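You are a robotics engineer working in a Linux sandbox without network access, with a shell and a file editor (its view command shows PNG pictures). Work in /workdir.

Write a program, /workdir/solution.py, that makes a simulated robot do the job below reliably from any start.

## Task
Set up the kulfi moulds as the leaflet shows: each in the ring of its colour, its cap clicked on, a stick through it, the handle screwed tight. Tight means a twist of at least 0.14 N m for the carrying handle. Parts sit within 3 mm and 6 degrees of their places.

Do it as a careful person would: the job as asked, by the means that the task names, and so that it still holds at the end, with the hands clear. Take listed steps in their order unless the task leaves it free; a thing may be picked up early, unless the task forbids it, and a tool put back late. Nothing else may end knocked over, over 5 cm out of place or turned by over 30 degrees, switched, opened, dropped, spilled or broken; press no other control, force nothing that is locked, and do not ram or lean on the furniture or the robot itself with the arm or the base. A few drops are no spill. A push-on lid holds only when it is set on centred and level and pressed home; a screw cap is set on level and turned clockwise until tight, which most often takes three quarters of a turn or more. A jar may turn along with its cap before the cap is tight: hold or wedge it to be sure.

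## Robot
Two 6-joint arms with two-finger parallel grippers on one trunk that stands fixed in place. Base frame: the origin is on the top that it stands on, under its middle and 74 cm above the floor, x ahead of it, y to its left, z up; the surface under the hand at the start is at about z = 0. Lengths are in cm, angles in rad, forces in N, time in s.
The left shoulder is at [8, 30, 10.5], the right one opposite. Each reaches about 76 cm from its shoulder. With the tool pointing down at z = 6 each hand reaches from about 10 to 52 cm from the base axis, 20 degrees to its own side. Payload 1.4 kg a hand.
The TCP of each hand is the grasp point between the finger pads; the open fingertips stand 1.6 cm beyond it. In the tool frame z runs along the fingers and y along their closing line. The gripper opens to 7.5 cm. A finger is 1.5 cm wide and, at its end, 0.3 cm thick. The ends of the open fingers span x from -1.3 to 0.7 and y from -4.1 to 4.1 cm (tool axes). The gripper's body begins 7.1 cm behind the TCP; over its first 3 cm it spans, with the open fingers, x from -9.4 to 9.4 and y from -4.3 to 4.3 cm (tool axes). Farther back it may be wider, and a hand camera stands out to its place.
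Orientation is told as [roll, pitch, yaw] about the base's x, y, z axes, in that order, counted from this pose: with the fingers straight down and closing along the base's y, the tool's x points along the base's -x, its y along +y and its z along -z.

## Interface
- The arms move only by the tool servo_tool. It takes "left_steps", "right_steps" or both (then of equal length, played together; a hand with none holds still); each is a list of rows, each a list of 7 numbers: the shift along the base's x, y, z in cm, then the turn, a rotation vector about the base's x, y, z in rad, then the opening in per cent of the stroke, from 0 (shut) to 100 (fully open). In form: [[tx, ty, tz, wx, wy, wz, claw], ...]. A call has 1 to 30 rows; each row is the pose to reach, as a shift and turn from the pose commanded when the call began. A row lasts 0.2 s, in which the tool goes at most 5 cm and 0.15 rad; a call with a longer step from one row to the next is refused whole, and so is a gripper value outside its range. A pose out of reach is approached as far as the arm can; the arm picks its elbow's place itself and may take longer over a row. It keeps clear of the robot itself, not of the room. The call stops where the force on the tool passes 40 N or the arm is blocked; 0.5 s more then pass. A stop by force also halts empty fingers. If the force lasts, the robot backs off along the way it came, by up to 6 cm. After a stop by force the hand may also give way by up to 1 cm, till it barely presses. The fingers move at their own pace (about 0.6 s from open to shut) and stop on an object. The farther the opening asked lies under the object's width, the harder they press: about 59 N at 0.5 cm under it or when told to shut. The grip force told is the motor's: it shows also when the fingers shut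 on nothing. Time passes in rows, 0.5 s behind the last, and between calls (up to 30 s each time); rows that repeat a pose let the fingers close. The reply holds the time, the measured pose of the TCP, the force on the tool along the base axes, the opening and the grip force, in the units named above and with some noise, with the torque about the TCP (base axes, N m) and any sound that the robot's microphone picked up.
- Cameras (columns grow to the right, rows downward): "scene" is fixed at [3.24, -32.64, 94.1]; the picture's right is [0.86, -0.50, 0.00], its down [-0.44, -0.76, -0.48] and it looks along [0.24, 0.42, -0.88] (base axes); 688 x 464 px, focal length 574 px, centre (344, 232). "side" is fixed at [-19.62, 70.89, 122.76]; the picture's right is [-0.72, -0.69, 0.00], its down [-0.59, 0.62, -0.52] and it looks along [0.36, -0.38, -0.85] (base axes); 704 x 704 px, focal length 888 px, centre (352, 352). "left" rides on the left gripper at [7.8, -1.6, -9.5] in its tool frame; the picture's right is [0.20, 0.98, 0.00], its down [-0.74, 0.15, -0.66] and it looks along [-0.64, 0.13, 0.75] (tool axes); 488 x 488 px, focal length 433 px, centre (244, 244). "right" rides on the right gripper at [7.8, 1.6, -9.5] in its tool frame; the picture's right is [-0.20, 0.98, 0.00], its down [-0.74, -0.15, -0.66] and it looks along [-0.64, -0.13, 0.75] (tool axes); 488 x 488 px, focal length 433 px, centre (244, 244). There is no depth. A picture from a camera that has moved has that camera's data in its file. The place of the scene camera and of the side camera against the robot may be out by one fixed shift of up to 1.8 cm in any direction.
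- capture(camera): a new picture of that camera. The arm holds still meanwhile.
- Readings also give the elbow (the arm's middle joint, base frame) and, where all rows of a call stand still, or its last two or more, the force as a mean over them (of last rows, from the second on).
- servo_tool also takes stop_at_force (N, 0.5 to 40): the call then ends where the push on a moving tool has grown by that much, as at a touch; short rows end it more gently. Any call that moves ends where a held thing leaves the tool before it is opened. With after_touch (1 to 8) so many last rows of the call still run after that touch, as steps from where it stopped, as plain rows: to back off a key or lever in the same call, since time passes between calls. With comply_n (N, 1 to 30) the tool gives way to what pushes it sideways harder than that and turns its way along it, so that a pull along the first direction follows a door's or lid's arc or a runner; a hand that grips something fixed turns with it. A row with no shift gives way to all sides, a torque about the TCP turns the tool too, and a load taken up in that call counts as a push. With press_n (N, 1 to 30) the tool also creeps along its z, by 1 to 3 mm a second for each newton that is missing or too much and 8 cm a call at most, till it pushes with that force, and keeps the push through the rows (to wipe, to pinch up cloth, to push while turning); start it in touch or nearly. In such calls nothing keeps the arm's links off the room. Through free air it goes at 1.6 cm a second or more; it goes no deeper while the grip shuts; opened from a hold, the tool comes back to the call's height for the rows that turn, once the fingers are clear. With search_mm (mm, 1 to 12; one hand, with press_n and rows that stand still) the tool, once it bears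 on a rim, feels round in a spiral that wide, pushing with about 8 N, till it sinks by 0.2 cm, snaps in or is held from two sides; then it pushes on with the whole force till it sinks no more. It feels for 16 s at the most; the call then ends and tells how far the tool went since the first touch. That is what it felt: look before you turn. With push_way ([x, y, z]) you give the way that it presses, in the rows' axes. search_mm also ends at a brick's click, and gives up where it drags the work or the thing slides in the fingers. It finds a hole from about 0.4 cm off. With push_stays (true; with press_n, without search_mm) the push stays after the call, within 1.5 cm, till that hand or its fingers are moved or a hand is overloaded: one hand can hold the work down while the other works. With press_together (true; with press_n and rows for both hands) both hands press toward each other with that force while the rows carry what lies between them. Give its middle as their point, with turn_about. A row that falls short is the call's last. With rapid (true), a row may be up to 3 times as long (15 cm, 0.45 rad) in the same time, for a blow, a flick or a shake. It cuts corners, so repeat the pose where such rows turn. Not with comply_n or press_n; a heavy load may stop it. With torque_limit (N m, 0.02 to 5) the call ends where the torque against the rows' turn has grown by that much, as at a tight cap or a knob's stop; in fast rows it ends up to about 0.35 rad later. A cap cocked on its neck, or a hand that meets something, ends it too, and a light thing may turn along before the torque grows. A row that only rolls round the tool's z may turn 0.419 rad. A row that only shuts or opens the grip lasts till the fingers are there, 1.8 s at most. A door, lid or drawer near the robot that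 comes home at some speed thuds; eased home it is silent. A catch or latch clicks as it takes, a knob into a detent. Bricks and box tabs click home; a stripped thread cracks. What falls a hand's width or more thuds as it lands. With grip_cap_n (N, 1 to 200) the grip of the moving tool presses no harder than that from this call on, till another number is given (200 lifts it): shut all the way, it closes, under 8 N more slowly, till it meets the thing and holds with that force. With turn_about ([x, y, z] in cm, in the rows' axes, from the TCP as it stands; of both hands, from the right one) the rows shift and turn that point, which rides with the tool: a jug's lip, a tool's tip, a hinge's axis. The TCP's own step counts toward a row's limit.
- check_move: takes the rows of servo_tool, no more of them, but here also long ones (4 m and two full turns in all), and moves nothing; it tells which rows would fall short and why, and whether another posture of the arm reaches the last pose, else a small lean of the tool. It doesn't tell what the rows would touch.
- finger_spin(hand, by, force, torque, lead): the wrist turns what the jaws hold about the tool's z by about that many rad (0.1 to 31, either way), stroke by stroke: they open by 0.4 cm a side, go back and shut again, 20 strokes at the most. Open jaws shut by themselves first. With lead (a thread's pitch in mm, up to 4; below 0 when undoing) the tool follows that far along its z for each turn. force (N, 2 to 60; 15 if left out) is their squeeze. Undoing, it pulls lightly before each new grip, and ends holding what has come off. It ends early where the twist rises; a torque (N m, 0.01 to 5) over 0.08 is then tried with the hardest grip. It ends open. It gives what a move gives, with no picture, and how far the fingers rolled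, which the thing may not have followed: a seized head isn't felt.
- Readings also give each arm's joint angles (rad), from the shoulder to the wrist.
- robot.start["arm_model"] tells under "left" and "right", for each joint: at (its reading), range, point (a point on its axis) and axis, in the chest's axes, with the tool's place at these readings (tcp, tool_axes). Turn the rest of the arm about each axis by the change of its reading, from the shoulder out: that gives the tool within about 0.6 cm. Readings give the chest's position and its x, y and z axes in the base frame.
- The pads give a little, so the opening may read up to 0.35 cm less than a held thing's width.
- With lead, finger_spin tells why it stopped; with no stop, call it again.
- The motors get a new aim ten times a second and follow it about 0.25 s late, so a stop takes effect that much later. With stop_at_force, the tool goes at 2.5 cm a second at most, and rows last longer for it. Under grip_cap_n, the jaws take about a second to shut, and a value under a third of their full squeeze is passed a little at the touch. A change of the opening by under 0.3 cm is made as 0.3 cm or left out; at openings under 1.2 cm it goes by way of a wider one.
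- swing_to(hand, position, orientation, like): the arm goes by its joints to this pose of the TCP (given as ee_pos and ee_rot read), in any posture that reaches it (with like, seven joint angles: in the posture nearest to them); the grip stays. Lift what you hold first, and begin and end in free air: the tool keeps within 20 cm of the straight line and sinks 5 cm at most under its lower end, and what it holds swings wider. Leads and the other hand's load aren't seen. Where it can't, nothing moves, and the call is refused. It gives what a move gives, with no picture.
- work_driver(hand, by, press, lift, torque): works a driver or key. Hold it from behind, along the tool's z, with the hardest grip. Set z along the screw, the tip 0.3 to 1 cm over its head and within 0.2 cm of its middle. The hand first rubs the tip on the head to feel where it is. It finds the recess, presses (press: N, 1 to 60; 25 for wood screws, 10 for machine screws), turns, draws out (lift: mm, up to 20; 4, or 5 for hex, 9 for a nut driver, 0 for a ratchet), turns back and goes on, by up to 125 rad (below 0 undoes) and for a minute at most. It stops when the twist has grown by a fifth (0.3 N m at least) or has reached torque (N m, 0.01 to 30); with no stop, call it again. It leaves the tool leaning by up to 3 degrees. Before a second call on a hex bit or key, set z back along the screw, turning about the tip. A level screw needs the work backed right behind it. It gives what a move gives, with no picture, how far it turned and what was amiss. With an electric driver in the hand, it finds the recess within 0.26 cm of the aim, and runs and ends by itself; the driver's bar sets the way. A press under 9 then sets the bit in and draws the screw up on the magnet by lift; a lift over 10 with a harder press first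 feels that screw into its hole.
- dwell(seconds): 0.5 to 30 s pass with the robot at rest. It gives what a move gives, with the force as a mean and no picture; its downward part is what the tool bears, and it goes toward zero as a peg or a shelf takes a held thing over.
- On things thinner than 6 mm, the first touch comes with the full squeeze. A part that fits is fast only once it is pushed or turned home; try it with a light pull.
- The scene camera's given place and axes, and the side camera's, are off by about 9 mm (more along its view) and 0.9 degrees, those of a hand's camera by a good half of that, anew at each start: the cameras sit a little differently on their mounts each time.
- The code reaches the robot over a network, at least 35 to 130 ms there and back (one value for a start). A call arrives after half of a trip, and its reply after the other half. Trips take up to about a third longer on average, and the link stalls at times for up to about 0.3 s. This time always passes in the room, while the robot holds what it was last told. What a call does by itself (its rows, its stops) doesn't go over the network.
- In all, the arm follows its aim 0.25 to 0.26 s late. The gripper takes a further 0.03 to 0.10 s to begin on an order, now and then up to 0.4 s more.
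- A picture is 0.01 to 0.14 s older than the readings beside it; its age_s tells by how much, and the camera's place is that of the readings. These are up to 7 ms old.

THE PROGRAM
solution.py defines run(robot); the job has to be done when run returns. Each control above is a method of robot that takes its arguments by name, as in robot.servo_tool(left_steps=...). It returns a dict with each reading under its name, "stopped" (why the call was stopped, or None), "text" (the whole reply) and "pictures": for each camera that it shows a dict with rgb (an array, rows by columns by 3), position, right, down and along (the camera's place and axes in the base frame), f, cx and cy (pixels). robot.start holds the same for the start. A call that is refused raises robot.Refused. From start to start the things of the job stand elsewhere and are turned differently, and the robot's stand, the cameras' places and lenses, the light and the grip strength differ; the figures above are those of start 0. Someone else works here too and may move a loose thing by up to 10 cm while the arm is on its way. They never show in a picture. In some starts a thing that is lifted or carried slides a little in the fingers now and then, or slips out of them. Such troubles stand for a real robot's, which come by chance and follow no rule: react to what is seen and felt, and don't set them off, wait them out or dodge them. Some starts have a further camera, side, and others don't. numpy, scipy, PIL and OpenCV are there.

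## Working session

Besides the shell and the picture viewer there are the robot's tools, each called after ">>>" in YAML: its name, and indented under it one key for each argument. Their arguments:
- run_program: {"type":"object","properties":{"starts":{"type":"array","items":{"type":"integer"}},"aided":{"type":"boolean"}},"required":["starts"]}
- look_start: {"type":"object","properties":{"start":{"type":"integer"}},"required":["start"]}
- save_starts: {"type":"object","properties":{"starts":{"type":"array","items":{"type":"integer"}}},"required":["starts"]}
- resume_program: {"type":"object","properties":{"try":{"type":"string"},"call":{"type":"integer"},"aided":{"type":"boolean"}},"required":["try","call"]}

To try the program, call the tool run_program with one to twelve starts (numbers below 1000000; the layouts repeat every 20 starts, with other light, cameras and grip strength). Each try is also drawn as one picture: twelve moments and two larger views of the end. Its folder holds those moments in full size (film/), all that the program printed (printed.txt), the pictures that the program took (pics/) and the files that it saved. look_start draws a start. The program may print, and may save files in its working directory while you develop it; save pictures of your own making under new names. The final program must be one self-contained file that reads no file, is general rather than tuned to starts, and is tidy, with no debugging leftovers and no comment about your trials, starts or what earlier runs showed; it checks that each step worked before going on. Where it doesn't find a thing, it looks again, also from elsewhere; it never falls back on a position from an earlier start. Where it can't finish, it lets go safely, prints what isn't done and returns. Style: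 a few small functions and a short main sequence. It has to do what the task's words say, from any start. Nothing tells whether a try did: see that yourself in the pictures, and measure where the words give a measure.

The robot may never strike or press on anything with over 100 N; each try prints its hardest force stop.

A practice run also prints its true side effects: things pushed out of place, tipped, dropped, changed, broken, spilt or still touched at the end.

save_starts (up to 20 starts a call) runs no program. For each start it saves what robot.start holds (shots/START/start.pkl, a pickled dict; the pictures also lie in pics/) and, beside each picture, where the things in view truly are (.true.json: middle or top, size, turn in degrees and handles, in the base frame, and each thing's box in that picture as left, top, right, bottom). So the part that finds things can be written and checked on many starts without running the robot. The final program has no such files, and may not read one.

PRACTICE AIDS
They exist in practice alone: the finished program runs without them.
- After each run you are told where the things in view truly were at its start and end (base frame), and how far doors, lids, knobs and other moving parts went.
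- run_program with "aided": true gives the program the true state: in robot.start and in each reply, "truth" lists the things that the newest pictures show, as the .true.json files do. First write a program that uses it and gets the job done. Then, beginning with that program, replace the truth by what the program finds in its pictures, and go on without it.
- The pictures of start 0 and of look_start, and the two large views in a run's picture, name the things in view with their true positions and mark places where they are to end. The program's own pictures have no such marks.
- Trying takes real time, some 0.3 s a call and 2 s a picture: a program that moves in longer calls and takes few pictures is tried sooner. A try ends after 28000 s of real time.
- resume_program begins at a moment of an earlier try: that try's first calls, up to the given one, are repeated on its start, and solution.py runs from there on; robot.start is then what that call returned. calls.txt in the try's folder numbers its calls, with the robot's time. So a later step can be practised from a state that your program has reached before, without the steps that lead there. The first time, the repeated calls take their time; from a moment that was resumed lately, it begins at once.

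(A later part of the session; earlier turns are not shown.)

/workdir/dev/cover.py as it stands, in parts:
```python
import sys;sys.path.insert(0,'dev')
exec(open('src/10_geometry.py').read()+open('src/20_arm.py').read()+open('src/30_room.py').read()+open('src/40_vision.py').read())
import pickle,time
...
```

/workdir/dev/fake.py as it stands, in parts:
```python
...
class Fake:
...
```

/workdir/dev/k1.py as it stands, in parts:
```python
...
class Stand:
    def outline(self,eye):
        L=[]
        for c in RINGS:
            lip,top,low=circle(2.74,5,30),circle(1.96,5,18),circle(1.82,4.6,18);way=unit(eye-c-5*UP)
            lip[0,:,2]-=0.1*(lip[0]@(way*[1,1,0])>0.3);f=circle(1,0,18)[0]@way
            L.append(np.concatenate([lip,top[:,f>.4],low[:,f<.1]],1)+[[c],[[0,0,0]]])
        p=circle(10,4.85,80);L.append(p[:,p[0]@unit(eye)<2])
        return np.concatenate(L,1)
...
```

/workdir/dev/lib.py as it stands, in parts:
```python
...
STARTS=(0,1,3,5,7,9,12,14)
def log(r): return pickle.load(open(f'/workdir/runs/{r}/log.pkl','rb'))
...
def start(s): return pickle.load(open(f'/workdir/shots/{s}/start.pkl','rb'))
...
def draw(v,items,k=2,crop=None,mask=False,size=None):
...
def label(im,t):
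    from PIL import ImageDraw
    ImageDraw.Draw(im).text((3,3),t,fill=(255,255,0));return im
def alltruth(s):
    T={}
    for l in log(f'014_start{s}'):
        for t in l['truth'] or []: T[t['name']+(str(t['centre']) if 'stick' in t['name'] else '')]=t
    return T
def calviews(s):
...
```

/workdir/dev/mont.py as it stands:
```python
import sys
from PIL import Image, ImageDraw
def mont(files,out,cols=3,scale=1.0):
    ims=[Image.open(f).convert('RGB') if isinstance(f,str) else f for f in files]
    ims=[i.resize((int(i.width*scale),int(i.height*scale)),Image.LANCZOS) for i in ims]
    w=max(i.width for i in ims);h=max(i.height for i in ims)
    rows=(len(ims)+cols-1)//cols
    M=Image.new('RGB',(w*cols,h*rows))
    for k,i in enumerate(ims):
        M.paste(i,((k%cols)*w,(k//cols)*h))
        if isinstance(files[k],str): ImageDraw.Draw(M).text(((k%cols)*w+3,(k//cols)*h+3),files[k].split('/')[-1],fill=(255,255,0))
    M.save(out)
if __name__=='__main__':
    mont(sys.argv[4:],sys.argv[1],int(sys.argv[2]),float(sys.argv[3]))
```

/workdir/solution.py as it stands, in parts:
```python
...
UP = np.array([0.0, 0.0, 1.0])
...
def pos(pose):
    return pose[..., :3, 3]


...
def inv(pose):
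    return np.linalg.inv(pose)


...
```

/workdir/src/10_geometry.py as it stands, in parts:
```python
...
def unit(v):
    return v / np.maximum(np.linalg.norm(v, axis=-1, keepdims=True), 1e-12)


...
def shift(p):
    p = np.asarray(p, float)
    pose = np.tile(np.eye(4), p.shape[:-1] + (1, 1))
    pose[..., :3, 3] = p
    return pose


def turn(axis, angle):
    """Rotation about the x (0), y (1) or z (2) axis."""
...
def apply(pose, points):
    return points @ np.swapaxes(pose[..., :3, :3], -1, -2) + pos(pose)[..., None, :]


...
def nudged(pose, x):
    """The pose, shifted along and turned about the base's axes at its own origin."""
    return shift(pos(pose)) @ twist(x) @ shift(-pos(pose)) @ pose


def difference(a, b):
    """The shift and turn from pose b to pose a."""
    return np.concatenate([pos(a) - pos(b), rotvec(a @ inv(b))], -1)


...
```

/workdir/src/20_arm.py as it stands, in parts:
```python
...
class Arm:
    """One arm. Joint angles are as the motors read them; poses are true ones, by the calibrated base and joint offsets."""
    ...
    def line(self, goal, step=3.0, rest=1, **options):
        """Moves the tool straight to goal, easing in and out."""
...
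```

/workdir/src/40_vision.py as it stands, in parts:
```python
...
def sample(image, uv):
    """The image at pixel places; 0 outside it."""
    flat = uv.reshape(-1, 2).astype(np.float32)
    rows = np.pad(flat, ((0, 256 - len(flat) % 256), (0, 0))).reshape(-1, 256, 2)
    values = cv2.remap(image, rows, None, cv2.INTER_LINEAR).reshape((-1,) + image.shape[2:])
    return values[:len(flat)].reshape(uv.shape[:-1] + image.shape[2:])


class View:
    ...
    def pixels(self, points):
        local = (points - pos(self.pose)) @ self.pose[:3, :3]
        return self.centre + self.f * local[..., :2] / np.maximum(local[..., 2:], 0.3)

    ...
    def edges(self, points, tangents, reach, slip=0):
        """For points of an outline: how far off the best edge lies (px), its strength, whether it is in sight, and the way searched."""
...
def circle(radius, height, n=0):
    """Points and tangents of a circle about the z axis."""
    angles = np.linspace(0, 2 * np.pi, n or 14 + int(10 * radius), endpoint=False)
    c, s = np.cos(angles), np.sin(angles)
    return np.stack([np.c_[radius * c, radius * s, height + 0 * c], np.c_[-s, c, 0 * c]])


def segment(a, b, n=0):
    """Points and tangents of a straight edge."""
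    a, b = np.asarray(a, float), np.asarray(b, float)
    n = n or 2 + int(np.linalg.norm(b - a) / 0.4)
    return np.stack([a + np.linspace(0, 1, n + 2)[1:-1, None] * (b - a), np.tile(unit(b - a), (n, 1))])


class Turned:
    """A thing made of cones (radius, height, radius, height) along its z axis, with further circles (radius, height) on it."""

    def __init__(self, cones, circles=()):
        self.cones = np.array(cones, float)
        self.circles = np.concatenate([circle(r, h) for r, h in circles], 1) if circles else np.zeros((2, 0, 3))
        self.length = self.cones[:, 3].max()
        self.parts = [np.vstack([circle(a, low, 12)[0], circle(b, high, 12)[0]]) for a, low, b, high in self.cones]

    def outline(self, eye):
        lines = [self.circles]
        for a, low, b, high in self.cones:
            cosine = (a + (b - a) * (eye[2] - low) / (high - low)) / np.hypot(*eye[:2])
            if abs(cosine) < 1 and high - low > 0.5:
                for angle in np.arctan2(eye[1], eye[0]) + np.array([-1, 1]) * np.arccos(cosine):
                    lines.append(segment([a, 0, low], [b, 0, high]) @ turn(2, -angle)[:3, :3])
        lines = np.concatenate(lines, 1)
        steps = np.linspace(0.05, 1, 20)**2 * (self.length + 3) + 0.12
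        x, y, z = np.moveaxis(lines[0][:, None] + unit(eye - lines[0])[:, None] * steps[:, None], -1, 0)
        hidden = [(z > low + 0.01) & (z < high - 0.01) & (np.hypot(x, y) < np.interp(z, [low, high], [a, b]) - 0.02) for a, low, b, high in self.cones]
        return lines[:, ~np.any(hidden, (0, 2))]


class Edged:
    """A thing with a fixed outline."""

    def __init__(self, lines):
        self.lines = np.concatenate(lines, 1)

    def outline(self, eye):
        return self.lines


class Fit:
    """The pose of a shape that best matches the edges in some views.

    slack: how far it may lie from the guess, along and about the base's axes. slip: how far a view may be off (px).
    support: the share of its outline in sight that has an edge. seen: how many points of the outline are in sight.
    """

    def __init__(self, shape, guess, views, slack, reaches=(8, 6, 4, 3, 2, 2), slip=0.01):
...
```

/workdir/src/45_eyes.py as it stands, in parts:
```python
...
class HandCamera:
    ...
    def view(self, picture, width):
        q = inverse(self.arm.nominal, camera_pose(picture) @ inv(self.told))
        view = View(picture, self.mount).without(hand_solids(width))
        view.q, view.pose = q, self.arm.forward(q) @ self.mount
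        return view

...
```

View /workdir/v/m.png

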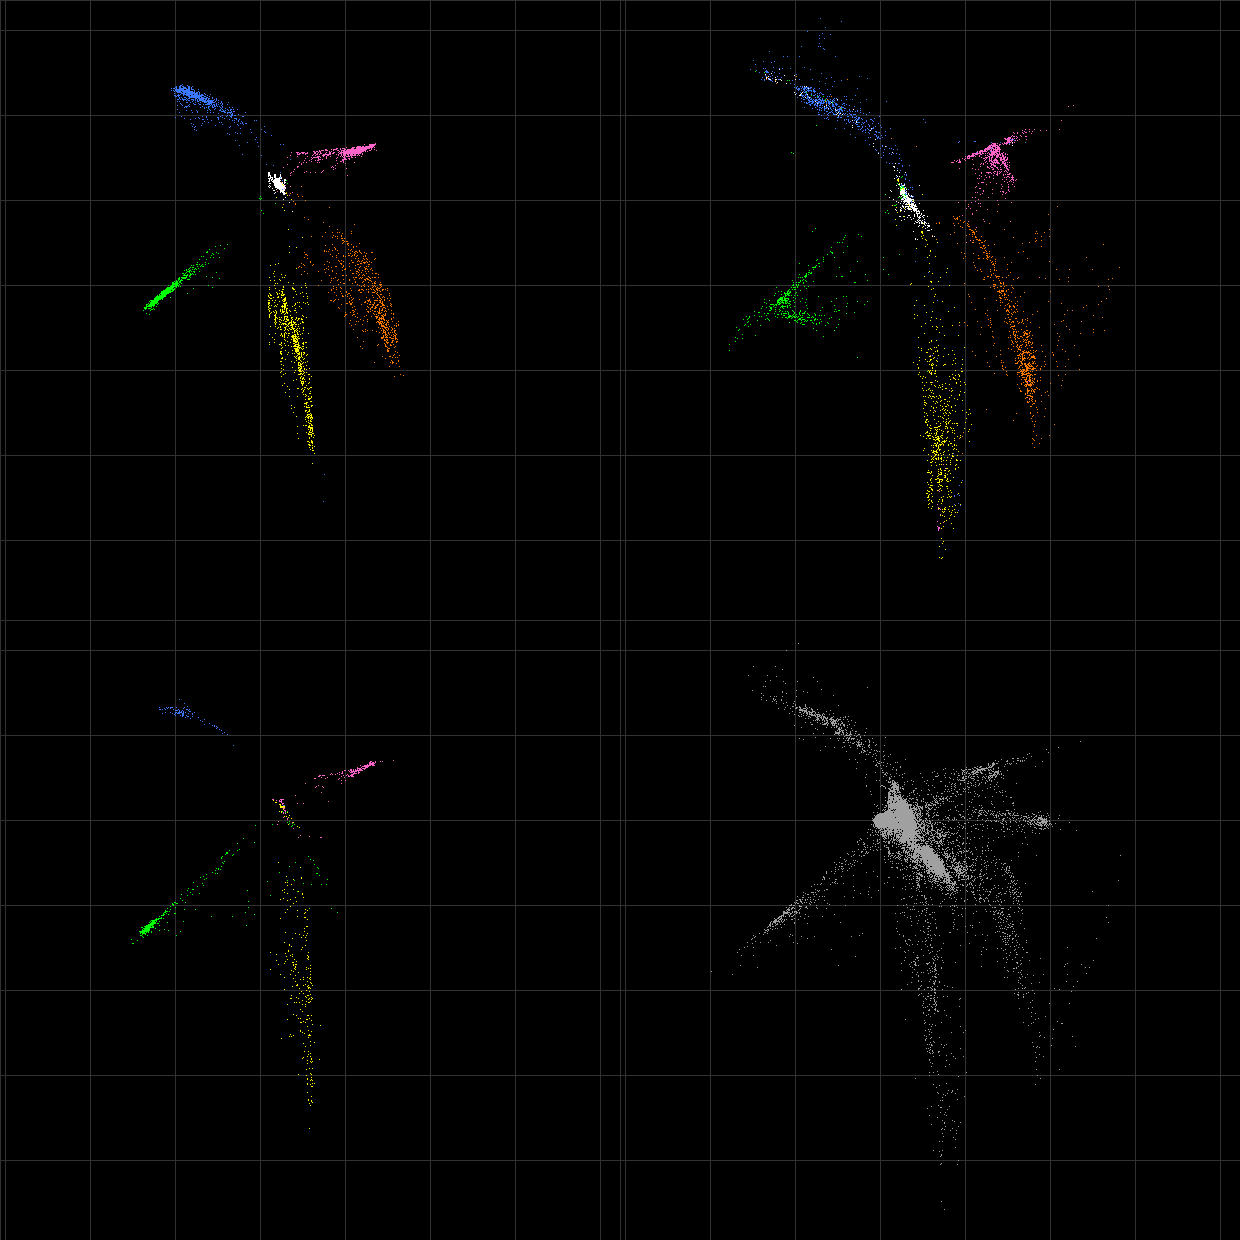

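```bash
cd /workdir && cat > dev/col2.py <<'EOF'
exec(open('dev/lib.py').read())
ch=lambda c:np.stack([np.log((c[...,0]+10)/(c[...,1]+10)),np.log((c[...,2]+10)/(c[...,1]+10))],-1)
fin=lambda rgb:np.r_[np.median(ch(rgb[380:440,np.r_[20:60,430:470]].reshape(-1,3).astype(float)),0),np.median(rgb[380:440,np.r_[20:60,430:470],1])]
F=np.array([[fin(start(s)['pictures'][c]['rgb']) for c in('left','right')] for s in range(20) if s!=10]);print(F.reshape(-1,6))
for s in(0,7):
    V,S=calviews(s);print(np.array([fin(v.rgb) for v in V if v.cam=='right']).T)
D=pickle.load(open('/tmp/col.pkl','rb'));w=D[(D[:,0]==1)&(D[:,1]==3)];print(np.percentile(w[:,4],[2,10,30,50,90]))
EOF
python3 dev/col2.py
```

```text
[[ 0.08 -0.11 43.    0.08 -0.09 48.  ]
 [ 0.02 -0.14 34.    0.09 -0.18 36.  ]
 [ 0.02 -0.12 41.   -0.07 -0.03 61.  ]
 [ 0.07 -0.13 46.    0.05 -0.17 49.  ]
 [ 0.02 -0.1  45.    0.06 -0.1  43.  ]
 [ 0.09 -0.15 45.    0.02 -0.18 36.  ]
 [ 0.04 -0.06 41.    0.   -0.11 60.  ]
 [ 0.1  -0.14 41.    0.1  -0.17 71.  ]
 [ 0.08 -0.14 42.    0.06 -0.15 58.  ]
 [ 0.06 -0.09 33.    0.02 -0.06 45.  ]
 [ 0.09 -0.15 38.    0.04 -0.14 45.  ]
 [ 0.02 -0.12 43.    0.   -0.18 39.  ]
 [ 0.   -0.04 44.    0.   -0.07 51.  ]
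 [ 0.06 -0.15 41.    0.   -0.14 56.  ]
 [ 0.07 -0.14 35.    0.03 -0.13 41.  ]
 [ 0.08 -0.18 33.5   0.14 -0.25 45.  ]
 [ 0.05 -0.09 33.    0.03 -0.06 47.  ]
 [ 0.04 -0.11 40.    0.04 -0.09 39.  ]
 [ 0.03 -0.09 32.    0.01 -0.11 46.  ]]
[[ 0.07  0.08  0.09  0.08  0.05  0.07  0.08  0.09  0.08  0.1 ]
 [-0.1  -0.07 -0.07 -0.06 -0.07 -0.07 -0.11 -0.08 -0.06 -0.14]
 [46.   58.   66.   71.   64.   55.   40.   61.   69.   36.  ]]
[[ 0.08  0.1   0.07  0.08  0.1   0.09  0.1   0.09  0.06]
 [-0.2  -0.15 -0.14 -0.13 -0.13 -0.15 -0.15 -0.12 -0.14]
 [58.   61.   74.5  91.   81.   81.   74.   76.5  90.  ]]
[ 37.11  54.91  95.1  128.3  201.16]
```

```bash
cd /workdir && python3 -c "
exec(open('dev/lib.py').read())
for r in('009','010','013','012'):
    L=log(r+'_start0');print(r,[(i,l['cam'][0],l['tag'][:12]) for i,l in enumerate(L) if l['cam'] in('left','right')])
"
```

```text
009 [(0, 'l', 'yellow kulfi'), (1, 'l', 'yellow kulfi'), (3, 'l', 'yellow kulfi'), (4, 'l', 'yellow kulfi'), (5, 'l', 'yellow kulfi'), (6, 'l', 'yellow kulfi'), (7, 'l', 'yellow kulfi'), (8, 'l', 'yellow kulfi'), (9, 'l', 'pink kulfi'), (10, 'l', 'pink kulfi'), (12, 'l', 'pink kulfi'), (13, 'l', 'pink kulfi'), (14, 'l', 'pink kulfi'), (15, 'l', 'pink kulfi'), (16, 'l', 'pink kulfi'), (17, 'l', 'pink kulfi'), (18, 'l', 'pink mould c'), (19, 'l', 'pink mould c'), (20, 'l', 'pink mould c'), (21, 'l', 'pink mould c'), (22, 'l', 'pink mould c'), (23, 'l', 'pink mould c'), (24, 'l', 'pink mould c'), (25, 'l', 'pink mould c'), (26, 'l', 'pink mould c')]
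010 [(0, 'l', 'pink mould c'), (1, 'l', 'pink mould c'), (2, 'l', 'pink mould c'), (3, 'l', 'pink mould c'), (4, 'l', 'pink mould c'), (5, 'l', 'pink mould c'), (6, 'l', 'pink mould c'), (7, 'l', 'pink mould c'), (8, 'l', 'yellow kulfi'), (9, 'l', 'pink mould c')]
013 [(0, 'l', 'stick'), (1, 'l', 'stick'), (2, 'l', 'stick'), (3, 'l', 'stick'), (4, 'l', 'stick'), (5, 'l', 'stick'), (6, 'l', 'stick'), (7, 'l', 'stick'), (8, 'l', 'stick')]
012 [(0, 'l', 'stick'), (1, 'l', 'stick'), (2, 'l', 'stick'), (3, 'l', 'stick'), (6, 'l', 'stick'), (9, 'l', 'stick'), (12, 'l', ''), (13, 'l', ''), (14, 'l', '')]
```

```bash
cd /workdir && python3 -c "
exec(open('dev/lib.py').read())
out=[]
for r,ids in(('009',(3,4,6,8,18,19)),('010',(0,2,9)),('013',(3,7)),('012',(13,))):
    L=log(r+'_start0');out+=[label(Image.fromarray(L[i]['pic']['rgb']),f'{r} {i}') for i in ids]
mont(out,'v/m.png',4,.8)
"
```

```text
(no output)
```

View /workdir/v/m.png

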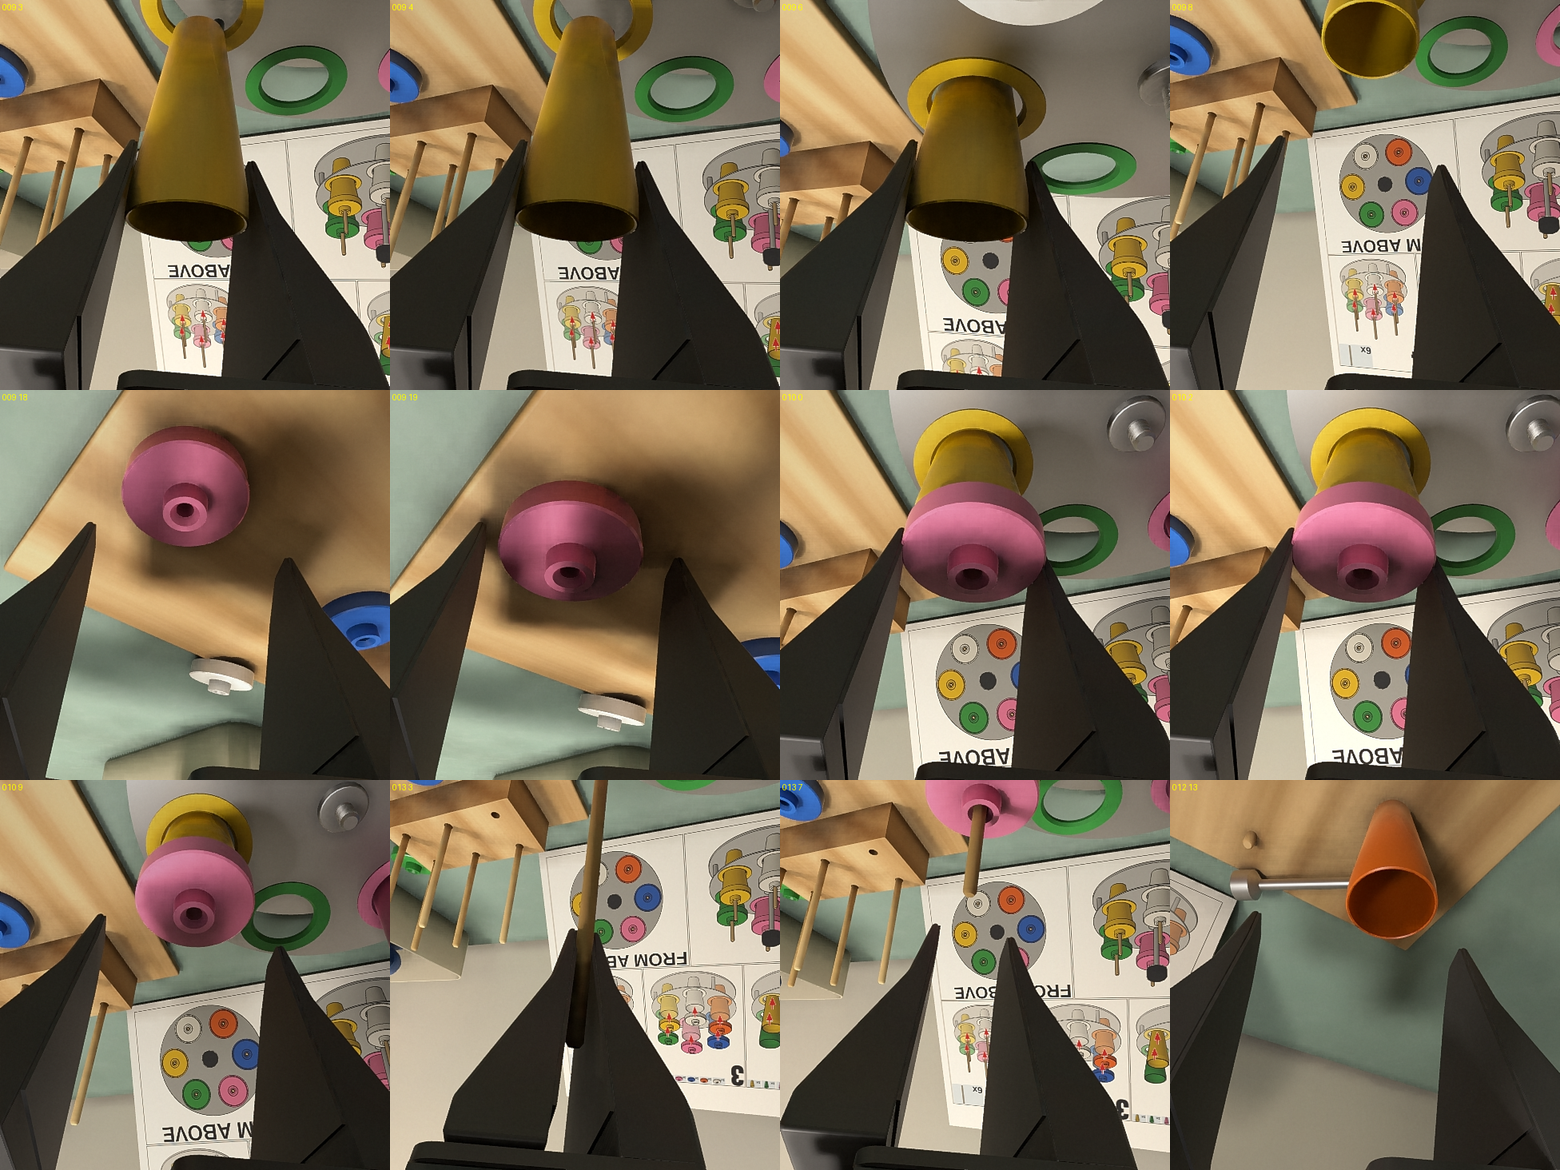

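```bash
cd /workdir && cat >> dev/lib.py <<'EOF'
def handview(l,s=0):
    from fake import Fake
    side=l['cam'];key=(s,side);cache=globals().setdefault('_cams',{})
    if key not in cache:
        A=Arm(Fake(s),side);C=HandCamera(A);A.base,A.offset,C.mount=pickle.load(open('/workdir/dev/cal.pkl','rb'))[s]['cams'][side];cache[key]=C
    v=cache[key].view(l['pic'],l['read'].get(side+'_grip_width',7.5));v.tool=v.pose@inv(cache[key].mount);return v
def shapefit(make,g,items,sig,rounds=(4,3,3,2,2,2),slack=np.array([.3,.3,.15,.03,.03,.03])):
    g=np.array(g,float);g0=g.copy();sig=np.array(sig,float);X=np.zeros((len(items),6));n=len(g)
    for reach in rounds:
        H=np.diag(sig**-2);b=-(g-g0)/sig**2;B=[];rs=[]
        sh=make(g)
        for (v,P0),x in zip(items,X):
            pose=nudged(P0,x);eye=pos(inv(pose)@v.pose);P,T=sh.outline(eye);W=apply(pose,P);off,st,seen,ac=v.edges(W,T@pose[:3,:3].T,reach);uv=v.pixels(W)
            J=[((v.pixels(apply(nudged(P0,x+1e-4*e),P))-uv)*ac).sum(1)/1e-4 for e in np.eye(6)]
            for e in np.eye(n):
                Q=make(g+1e-4*e).outline(eye)[0];Q=Q[np.linalg.norm(P[:,None]-Q,axis=2).argmin(1)];Q=np.where(np.linalg.norm(Q-P,axis=1,keepdims=True)<.002,Q,P)
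                J.append(((v.pixels(apply(pose,Q))-uv)*ac).sum(1)/1e-4)
            J=np.array(J).T;w=st/(1+(off/(.35*reach))**2)**2/.25;h=J.T@(J*w[:,None]);r=J.T@(w*off);h[:6,:6]+=np.diag(slack**-2.);r[:6]-=x/slack**2;A=np.linalg.inv(h[:6,:6])
            H+=h[6:,6:]-h[6:,:6]@A@h[:6,6:];b+=r[6:]-h[6:,:6]@A@r[:6];B.append((A@r[:6],A@h[:6,6:]));rs.append((st*np.exp(-off**2/2)).sum()/max(seen.sum(),1))
        d=np.linalg.solve(H,b);g+=d;X+=[p-m@d for p,m in B]
    print('g',g.round(3).tolist(),'sd',np.sqrt(np.diag(np.linalg.inv(H))).round(3).tolist(),'support',np.mean(rs).round(2),'mean x',X.mean(0),'sd',X.std(0))
    return g,[nudged(P0,x) for (v,P0),x in zip(items,X)]
EOF
cat > dev/d1.py <<'EOF'
exec(open('dev/lib.py').read())
mould=lambda g:Turned([(g[0],0,g[1],g[2]),(g[3],g[2],g[3],8.8)],[(g[0],0),(g[3],8.8)])
cap=lambda g:Turned([(g[0],0,g[0],g[1]),(g[0]-.03,g[1],g[2],g[3]),(g[2],g[3],g[2],g[4])],[(g[0],0),(g[0],g[1]),(g[2],g[4]),(g[5],g[4]),(g[2],g[3])])
for kind,make,g0,sig,h in(('kulfi mould',mould,[1.22,2.17,8,2.18],[.2,.1,.5,.1],8.8),('mould cap',cap,[2.52,1.0,.85,1.15,1.9,.55],[.1,.3,.2,.3,.1,.2],1.9)):
    items=[]
    for s in STARTS:
        V,S=calviews(s)
        for n,t in alltruth(s).items():
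            if kind in n and t['tilt']<2:
                P=shift(np.array(t['centre'])-h/2*UP)
                for v in V:
                    if v.cam in('left','right') and np.linalg.norm(pos(v.pose)-pos(P))<42:
                        f=Fit(make(g0),P,[v],[.3,.3,.15,.01,.01,.01])
                        if f.support>.6 and f.seen>50: items.append((v,f.pose@np.eye(4),P))
    L=log('009_start0');L2=log('010_start0');close=[]
    for l,P in ([(L[0],shift([29.4,38.2,.9])),(L[1],shift([29.4,38.2,.9])),(L[9],shift([42.9,55.9,.9])),(L[10],shift([42.9,55.9,.9]))] if h>5 else [(L[18],shift([21.7,-3.5,.9])),(L[19],shift([21.7,-3.5,.9])),(L2[9],shift([33,14,8.7]))]):
        v=handview(l);f=Fit(make(g0),P,[v],[.5,.5,.3,.02,.02,.02],(16,12,8,6,4,3,2));close.append((v,f.pose));print(difference(f.pose,P),f.support)
    print(len(items),np.mean([difference(b,c) for a,b,c in items],0),np.std([difference(b,c) for a,b,c in items],0))
    g,PP=shapefit(make,g0,close+[(a,b) for a,b,c in items],sig)
    print('   vs truth',np.mean([difference(b,c[2]) for b,c in zip(PP[len(close):],items)],0))
    globals().setdefault('out',[]).extend(draw(v,[(make(g),P)],3,1.2,size=400) for (v,*_),P in list(zip(close+items,PP))[:4])
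mont(out,'v/m.png',4)
EOF
time python3 dev/d1.py
```

```text
[-0.18 -0.2  -0.23 -0.    0.02  0.  ] 0.7102823002188197
[-0.2  -0.04 -0.21  0.    0.01 -0.  ] 0.6619136137144396
[-0.07 -0.24  0.05 -0.02  0.    0.  ] 0.6447308140636641
[-0.09 -0.16  0.05 -0.01  0.    0.  ] 0.6495879313133966
29 [ 0.11 -0.04 -0.22 -0.   -0.   -0.  ] [0.22 0.14 0.24 0.01 0.02 0.  ]
g [1.194, 2.206, 7.883, 2.149] sd [0.004, 0.054, 0.421, 0.003] support 0.78 mean x [-0.01 -0.03 -0.   -0.    0.    0.  ] sd [0.06 0.08 0.1  0.01 0.01 0.  ]
   vs truth [ 0.1  -0.08 -0.22 -0.    0.   -0.  ]
[-0.4   0.12  0.32 -0.01 -0.02 -0.  ] 0.8192121813490789
[-0.4   0.2   0.23 -0.01 -0.01  0.  ] 0.718055375579148
[-0.41  0.03  0.23 -0.   -0.01  0.  ] 0.8394689658210021
17 [ 0.05 -0.01  0.03 -0.    0.   -0.  ] [0.11 0.21 0.1  0.01 0.01 0.  ]
g [2.522, 1.017, 0.839, 1.03, 1.888, 0.548] sd [0.003, 0.006, 0.002, 0.008, 0.007, 0.002] support 0.84 mean x [-0.   -0.01  0.   -0.    0.   -0.  ] sd [0.01 0.02 0.05 0.01 0.01 0.  ]
   vs truth [ 0.05 -0.02  0.03 -0.01  0.   -0.  ]
real	0m4.366s
user	0m4.330s
sys	0m0.197s
```

View /workdir/v/m.png

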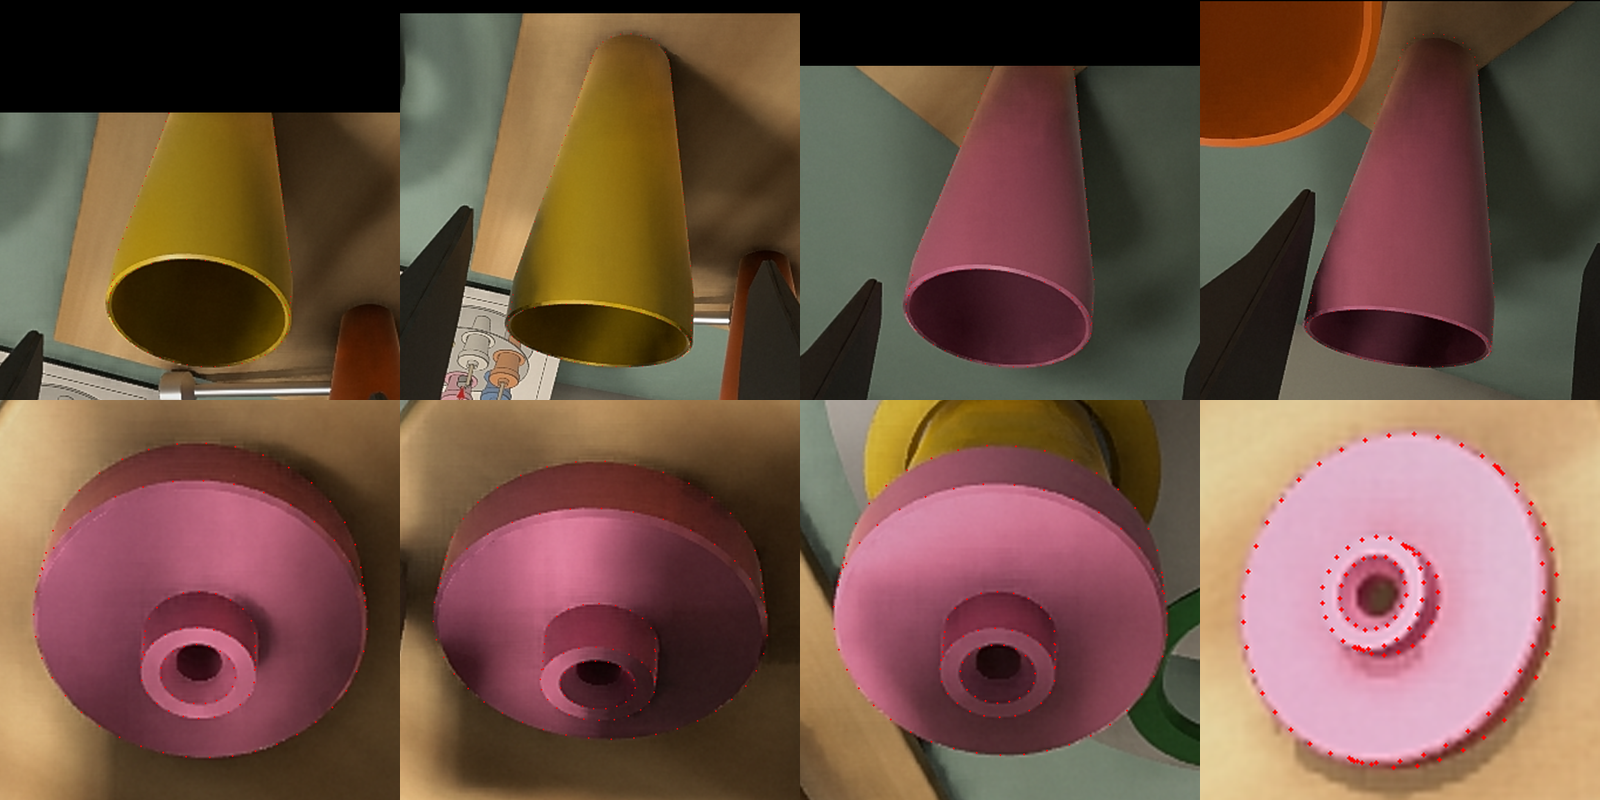

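```bash
cd /workdir && python3 - <<'EOF'
s=open('src/40_vision.py').read()
a=s.index('class Turned:');b=s.index('class Edged:')
s=s[:a]+'''class Turned:
    """A thing made of cones (radius, height, radius, height) along its z axis, and the circles on it that show as edges.

    A circle is (radius, height), or with two more numbers the arc that faces the eye by at least and at most so much.
    """

    def __init__(self, cones, circles):
        self.cones = np.reshape(cones, (-1, 4))
        lines = [circle(r, h) for r, h, *_ in circles]
        self.circles = np.concatenate(lines, 1)
        self.facing = np.vstack([np.tile(c[2:] or (-1, 1), (line.shape[1], 1)) for c, line in zip(circles, lines)])
        self.length = max(c[1] for c in circles)
        self.parts = [np.vstack([circle(a, low, 12)[0], circle(b, high, 12)[0]]) for a, low, b, high in self.cones]

    def inside(self, points, margin=0.0):
        x, y, z = np.moveaxis(points, -1, 0)
        within = [(abs(z - (low + high) / 2) < (high - low) / 2 + margin) & (np.hypot(x, y) < np.interp(z, [low, high], [a, b]) + margin)
                  for a, low, b, high in self.cones]
        return np.any(within + [z > np.inf], 0)

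    def outline(self, eye):
        facing = (unit(self.circles[0] * [1, 1, 0]) * unit(eye - self.circles[0] * UP)).sum(1)
        lines = [self.circles[:, (facing >= self.facing[:, 0]) & (facing <= self.facing[:, 1])]]
        for a, low, b, high in self.cones:
            cosine = (a + (b - a) * (eye[2] - low) / (high - low)) / np.hypot(*eye[:2])
            if abs(cosine) < 1 and high - low > 0.5:
                for angle in np.arctan2(eye[1], eye[0]) + np.array([-1, 1]) * np.arccos(cosine):
                    lines.append(segment([a, 0, low], [b, 0, high]) @ turn(2, -angle)[:3, :3])
        lines = np.concatenate(lines, 1)
        steps = np.linspace(0.05, 1, 20)**2 * (self.length + 3) + 0.1
        return lines[:, ~self.inside(lines[0][:, None] + unit(eye - lines[0])[:, None] * steps[:, None], -0.015).any(1)]


class Group:
    """Shapes at fixed places."""

    def __init__(self, shapes, places):
        self.members = list(zip(shapes, np.array(places, float)))

    def outline(self, eye):
        return np.concatenate([shape.outline(eye - place) + [[place], [0 * place]] for shape, place in self.members], 1)


'''+s[b:]
open('src/40_vision.py','w').write(s)
EOF
cat > dev/d1.py <<'EOF'
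exec(open('dev/lib.py').read())
make=lambda g:Turned([(g[0],0,g[1],g[2]),(g[1],g[2],g[3],8.8)],[(g[0],0),(g[3],8.8),(g[4],8.8,.1,1)]);g0=[1.2,2.18,7.9,2.17,2.03];h=8.8
items=[]
for s in STARTS:
    V,S=calviews(s)
    for n,t in alltruth(s).items():
        if 'kulfi mould' in n and t['tilt']<2:
            P=shift(np.array(t['centre'])-h/2*UP)
            for v in V:
                if v.cam in('left','right') and np.linalg.norm(pos(v.pose)-pos(P))<42:
                    f=Fit(make(g0),P,[v],[.3,.3,.15,.01,.01,.01])
                    if f.support>.6 and f.seen>50: items.append((v,f.pose@np.eye(4),P))
L=log('009_start0');close=[]
for l,P in [(L[0],shift([29.4,38.2,.9])),(L[1],shift([29.4,38.2,.9])),(L[9],shift([42.9,55.9,.9])),(L[10],shift([42.9,55.9,.9]))]:
    v=handview(l);f=Fit(make(g0),P,[v],[.5,.5,.3,.02,.02,.02],(16,12,8,6,4,3,2));close.append((v,f.pose));print(difference(f.pose,P),f.support)
for it in(close,close+[(a,b) for a,b,c in items]): g,PP=shapefit(make,g0,it,[.2,.1,.5,.1,.1])
print('   vs truth',np.mean([difference(b,c[2]) for b,c in zip(PP[len(close):],items)],0))
L=log('012_start0');ims=[Image.fromarray(L[i]['pic']['rgb']) for i in(12,13,14)]
mont(ims,'v/m.png',3)
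EOF
time python3 dev/d1.py
```

```text
[ 0.11 -0.04 -0.31  0.02 -0.01 -0.  ] 0.6826408370980701
[-0.23 -0.04 -0.18  0.01 -0.01 -0.  ] 0.801873250236345
[-0.02 -0.12  0.11  0.01 -0.01 -0.  ] 0.8895406750674819
[-0.1  -0.13  0.06  0.01 -0.01  0.  ] 0.7901374517208111
g [1.189, 2.194, 7.673, 2.196, 2.05] sd [0.009, 0.009, 0.053, 0.008, 0.008] support 0.83 mean x [ 0.04  0.03 -0.04 -0.    0.   -0.  ] sd [0.02 0.02 0.02 0.   0.   0.  ]
g [1.186, 2.163, 7.654, 2.158, 2.016] sd [0.004, 0.005, 0.035, 0.003, 0.003] support 0.78 mean x [ 0.   -0.02 -0.02 -0.    0.   -0.  ] sd [0.05 0.04 0.11 0.   0.   0.  ]
   vs truth [ 0.11 -0.07 -0.27 -0.    0.    0.  ]
real	0m3.149s
user	0m3.106s
sys	0m0.196s
```

View /workdir/v/m.png

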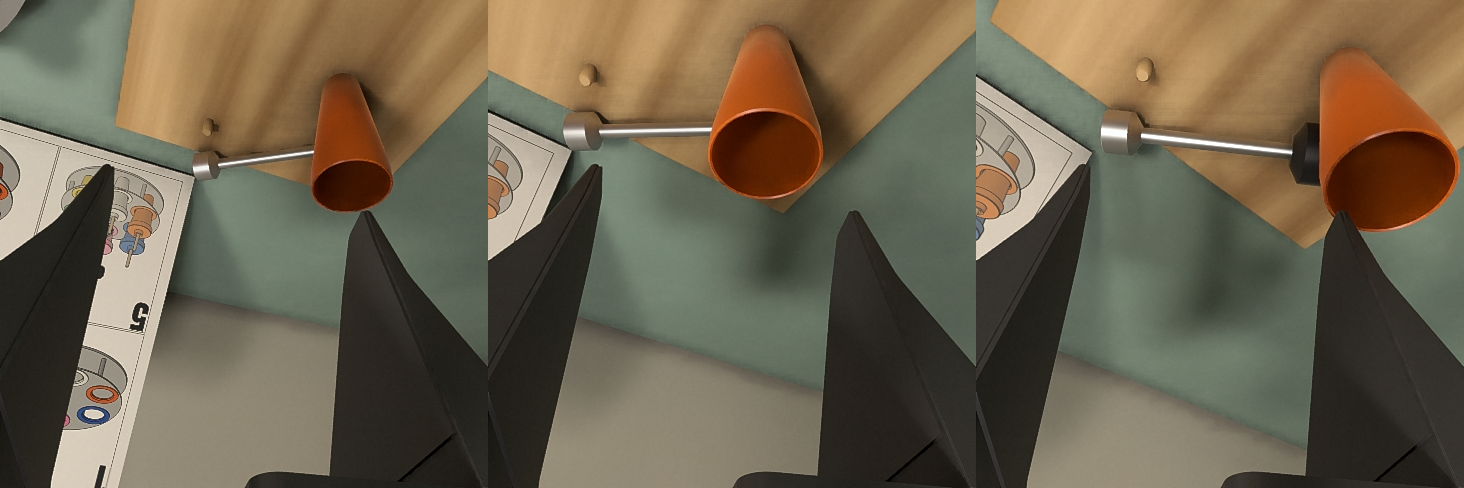

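```bash
cd /workdir && cat > dev/d2.py <<'EOF'
exec(open('dev/lib.py').read())
M=Turned([(1.19,0,2.19,7.67),(2.19,7.67,2.19,8.8)],[(1.19,0),(2.19,8.8),(2.045,8.8,.1,1)])
C=Turned([(2.52,0,2.52,1.01),(.84,1,.84,1.89)],[(2.52,0),(2.52,1.01),(.84,1.89),(.55,1.89),(.84,1.03)])
for gam in(.5,1,1.6,2.2):
  R={}
  for s in STARTS:
    V,S=calviews(s)
    for v in V: v.image=cv2.GaussianBlur((v.rgb.astype(np.float32)+4)**gam*np.float32(90**(1-gam)/gam),(0,0),.9)
    for n,t in alltruth(s).items():
      for kind,sh,h in(('kulfi mould',M,8.8),('cap',C,1.9)):
        if kind in n and t['tilt']<2:
            P=shift(np.array(t['centre'])-h/2*UP)
            for v in V:
                d=pos(P)+h*UP-pos(v.pose)
                if v.cam in('left','right') and np.linalg.norm(d)<42:
                    f=Fit(sh,P,[v],[1,1,1,.01,.01,.01])
                    if f.support>.55 and f.seen>50: R.setdefault(kind,[]).append((100*(pos(f.pose)-pos(P))@d/(d@d),f.support))
  print(gam,{k:(len(r),np.median(r,0),np.std(r,0)[0].round(2)) for k,r in R.items()})
EOF
time python3 dev/d2.py
```

```text
0.5 {'kulfi mould': (72, array([2.93, 0.79]), np.float64(2.31)), 'cap': (20, array([-0.34,  0.86]), np.float64(0.52))}
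1 {'kulfi mould': (71, array([2.54, 0.81]), np.float64(2.16)), 'cap': (20, array([-0.33,  0.87]), np.float64(0.6))}
1.6 {'kulfi mould': (70, array([2.  , 0.81]), np.float64(2.04)), 'cap': (20, array([-0.32,  0.88]), np.float64(0.67))}
2.2 {'kulfi mould': (70, array([1.8 , 0.81]), np.float64(2.0)), 'cap': (20, array([-0.12,  0.88]), np.float64(0.75))}
real	0m11.223s
user	0m11.168s
sys	0m0.204s
```

```bash
cd /workdir && cat > dev/d2.py <<'EOF'
exec(open('dev/lib.py').read())
cones=[(1.19,0,2.19,7.67),(2.19,7.67,2.19,8.8)]
VV={s:calviews(s)[0] for s in STARTS};TT={s:alltruth(s) for s in STARTS}
for name,c in(('both',[(2.19,8.8),(2.045,8.8,.1,1)]),('split',[(2.19,8.8,-1,.0),(2.045,8.8,.0,1)]),('split2',[(2.19,8.8,-1,-.15),(2.045,8.8,-.15,1)]),('inner',[(2.045,8.8)]),('all',[(2.19,8.8),(2.045,8.8)])):
 for gam in(.5,1):
  sh=Turned(cones,[(1.19,0)]+c);R=[];h=8.8
  for s in STARTS:
    V=VV[s]
    for v in V: v.image=cv2.GaussianBlur((v.rgb.astype(np.float32)+4)**gam*np.float32(90**(1-gam)/gam),(0,0),.8)
    for n,t in TT[s].items():
        if 'kulfi mould' in n and t['tilt']<2:
            P=shift(np.array(t['centre'])-h/2*UP)
            for v in V:
                d=pos(P)+h*UP-pos(v.pose)
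                if v.cam in('left','right') and np.linalg.norm(d)<42:
                    f=Fit(sh,P,[v],[1,1,1,.01,.01,.01])
                    if f.support>.55 and f.seen>40: R.append((100*(pos(f.pose)-pos(P))@d/(d@d),f.support,np.linalg.norm(d)))
  R=np.array(R);print(name,gam,len(R),np.median(R,0),R.std(0)[0].round(2),np.median(R[R[:,2]<28],0))
out=[]
for s in(0,5,7):
    for n,t in TT[s].items():
        if 'kulfi mould' in n and t['tilt']<2:
            P=shift(np.array(t['centre'])-h/2*UP)
            for v in VV[s]:
                if v.cam=='left' and np.linalg.norm(pos(P)+h*UP-pos(v.pose))<30 and sample(v.free,v.pixels(pos(P)+h*UP)[None])[0]>.9: out.append(draw(v,[(Turned(cones,[(1.19,0),(2.19,8.8)]),Fit(sh,P,[v],[1,1,.01,.01,.01,.01]).pose)],4,1.3,size=260))
mont(out[:12],'v/m.png',6)
EOF
time python3 dev/d2.py
```

```text
both 0.5 80 [ 2.81  0.81 34.32] 2.42 [ 3.03  0.78 25.63]
both 1 80 [ 2.31  0.82 34.32] 2.21 [ 2.11  0.83 25.63]
split 0.5 73 [ 2.77  0.84 34.5 ] 2.26 [ 2.81  0.8  26.19]
split 1 73 [ 2.31  0.85 34.5 ] 2.07 [ 2.25  0.84 26.19]
split2 0.5 74 [ 2.6   0.83 34.49] 1.88 [ 2.69  0.78 26.19]
split2 1 73 [ 2.26  0.85 34.5 ] 1.76 [ 2.26  0.82 26.19]
inner 0.5 74 [ 0.37  0.85 34.41] 1.57 [ 0.12  0.79 25.96]
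inner 1 73 [ 0.36  0.88 34.48] 1.53 [-0.26  0.8  25.96]
all 0.5 81 [ 2.34  0.75 34.35] 2.29 [ 2.33  0.73 25.96]
all 1 83 [ 1.64  0.77 34.35] 1.93 [ 1.81  0.76 25.96]
real	0m18.266s
user	0m17.759s
sys	0m0.676s
```

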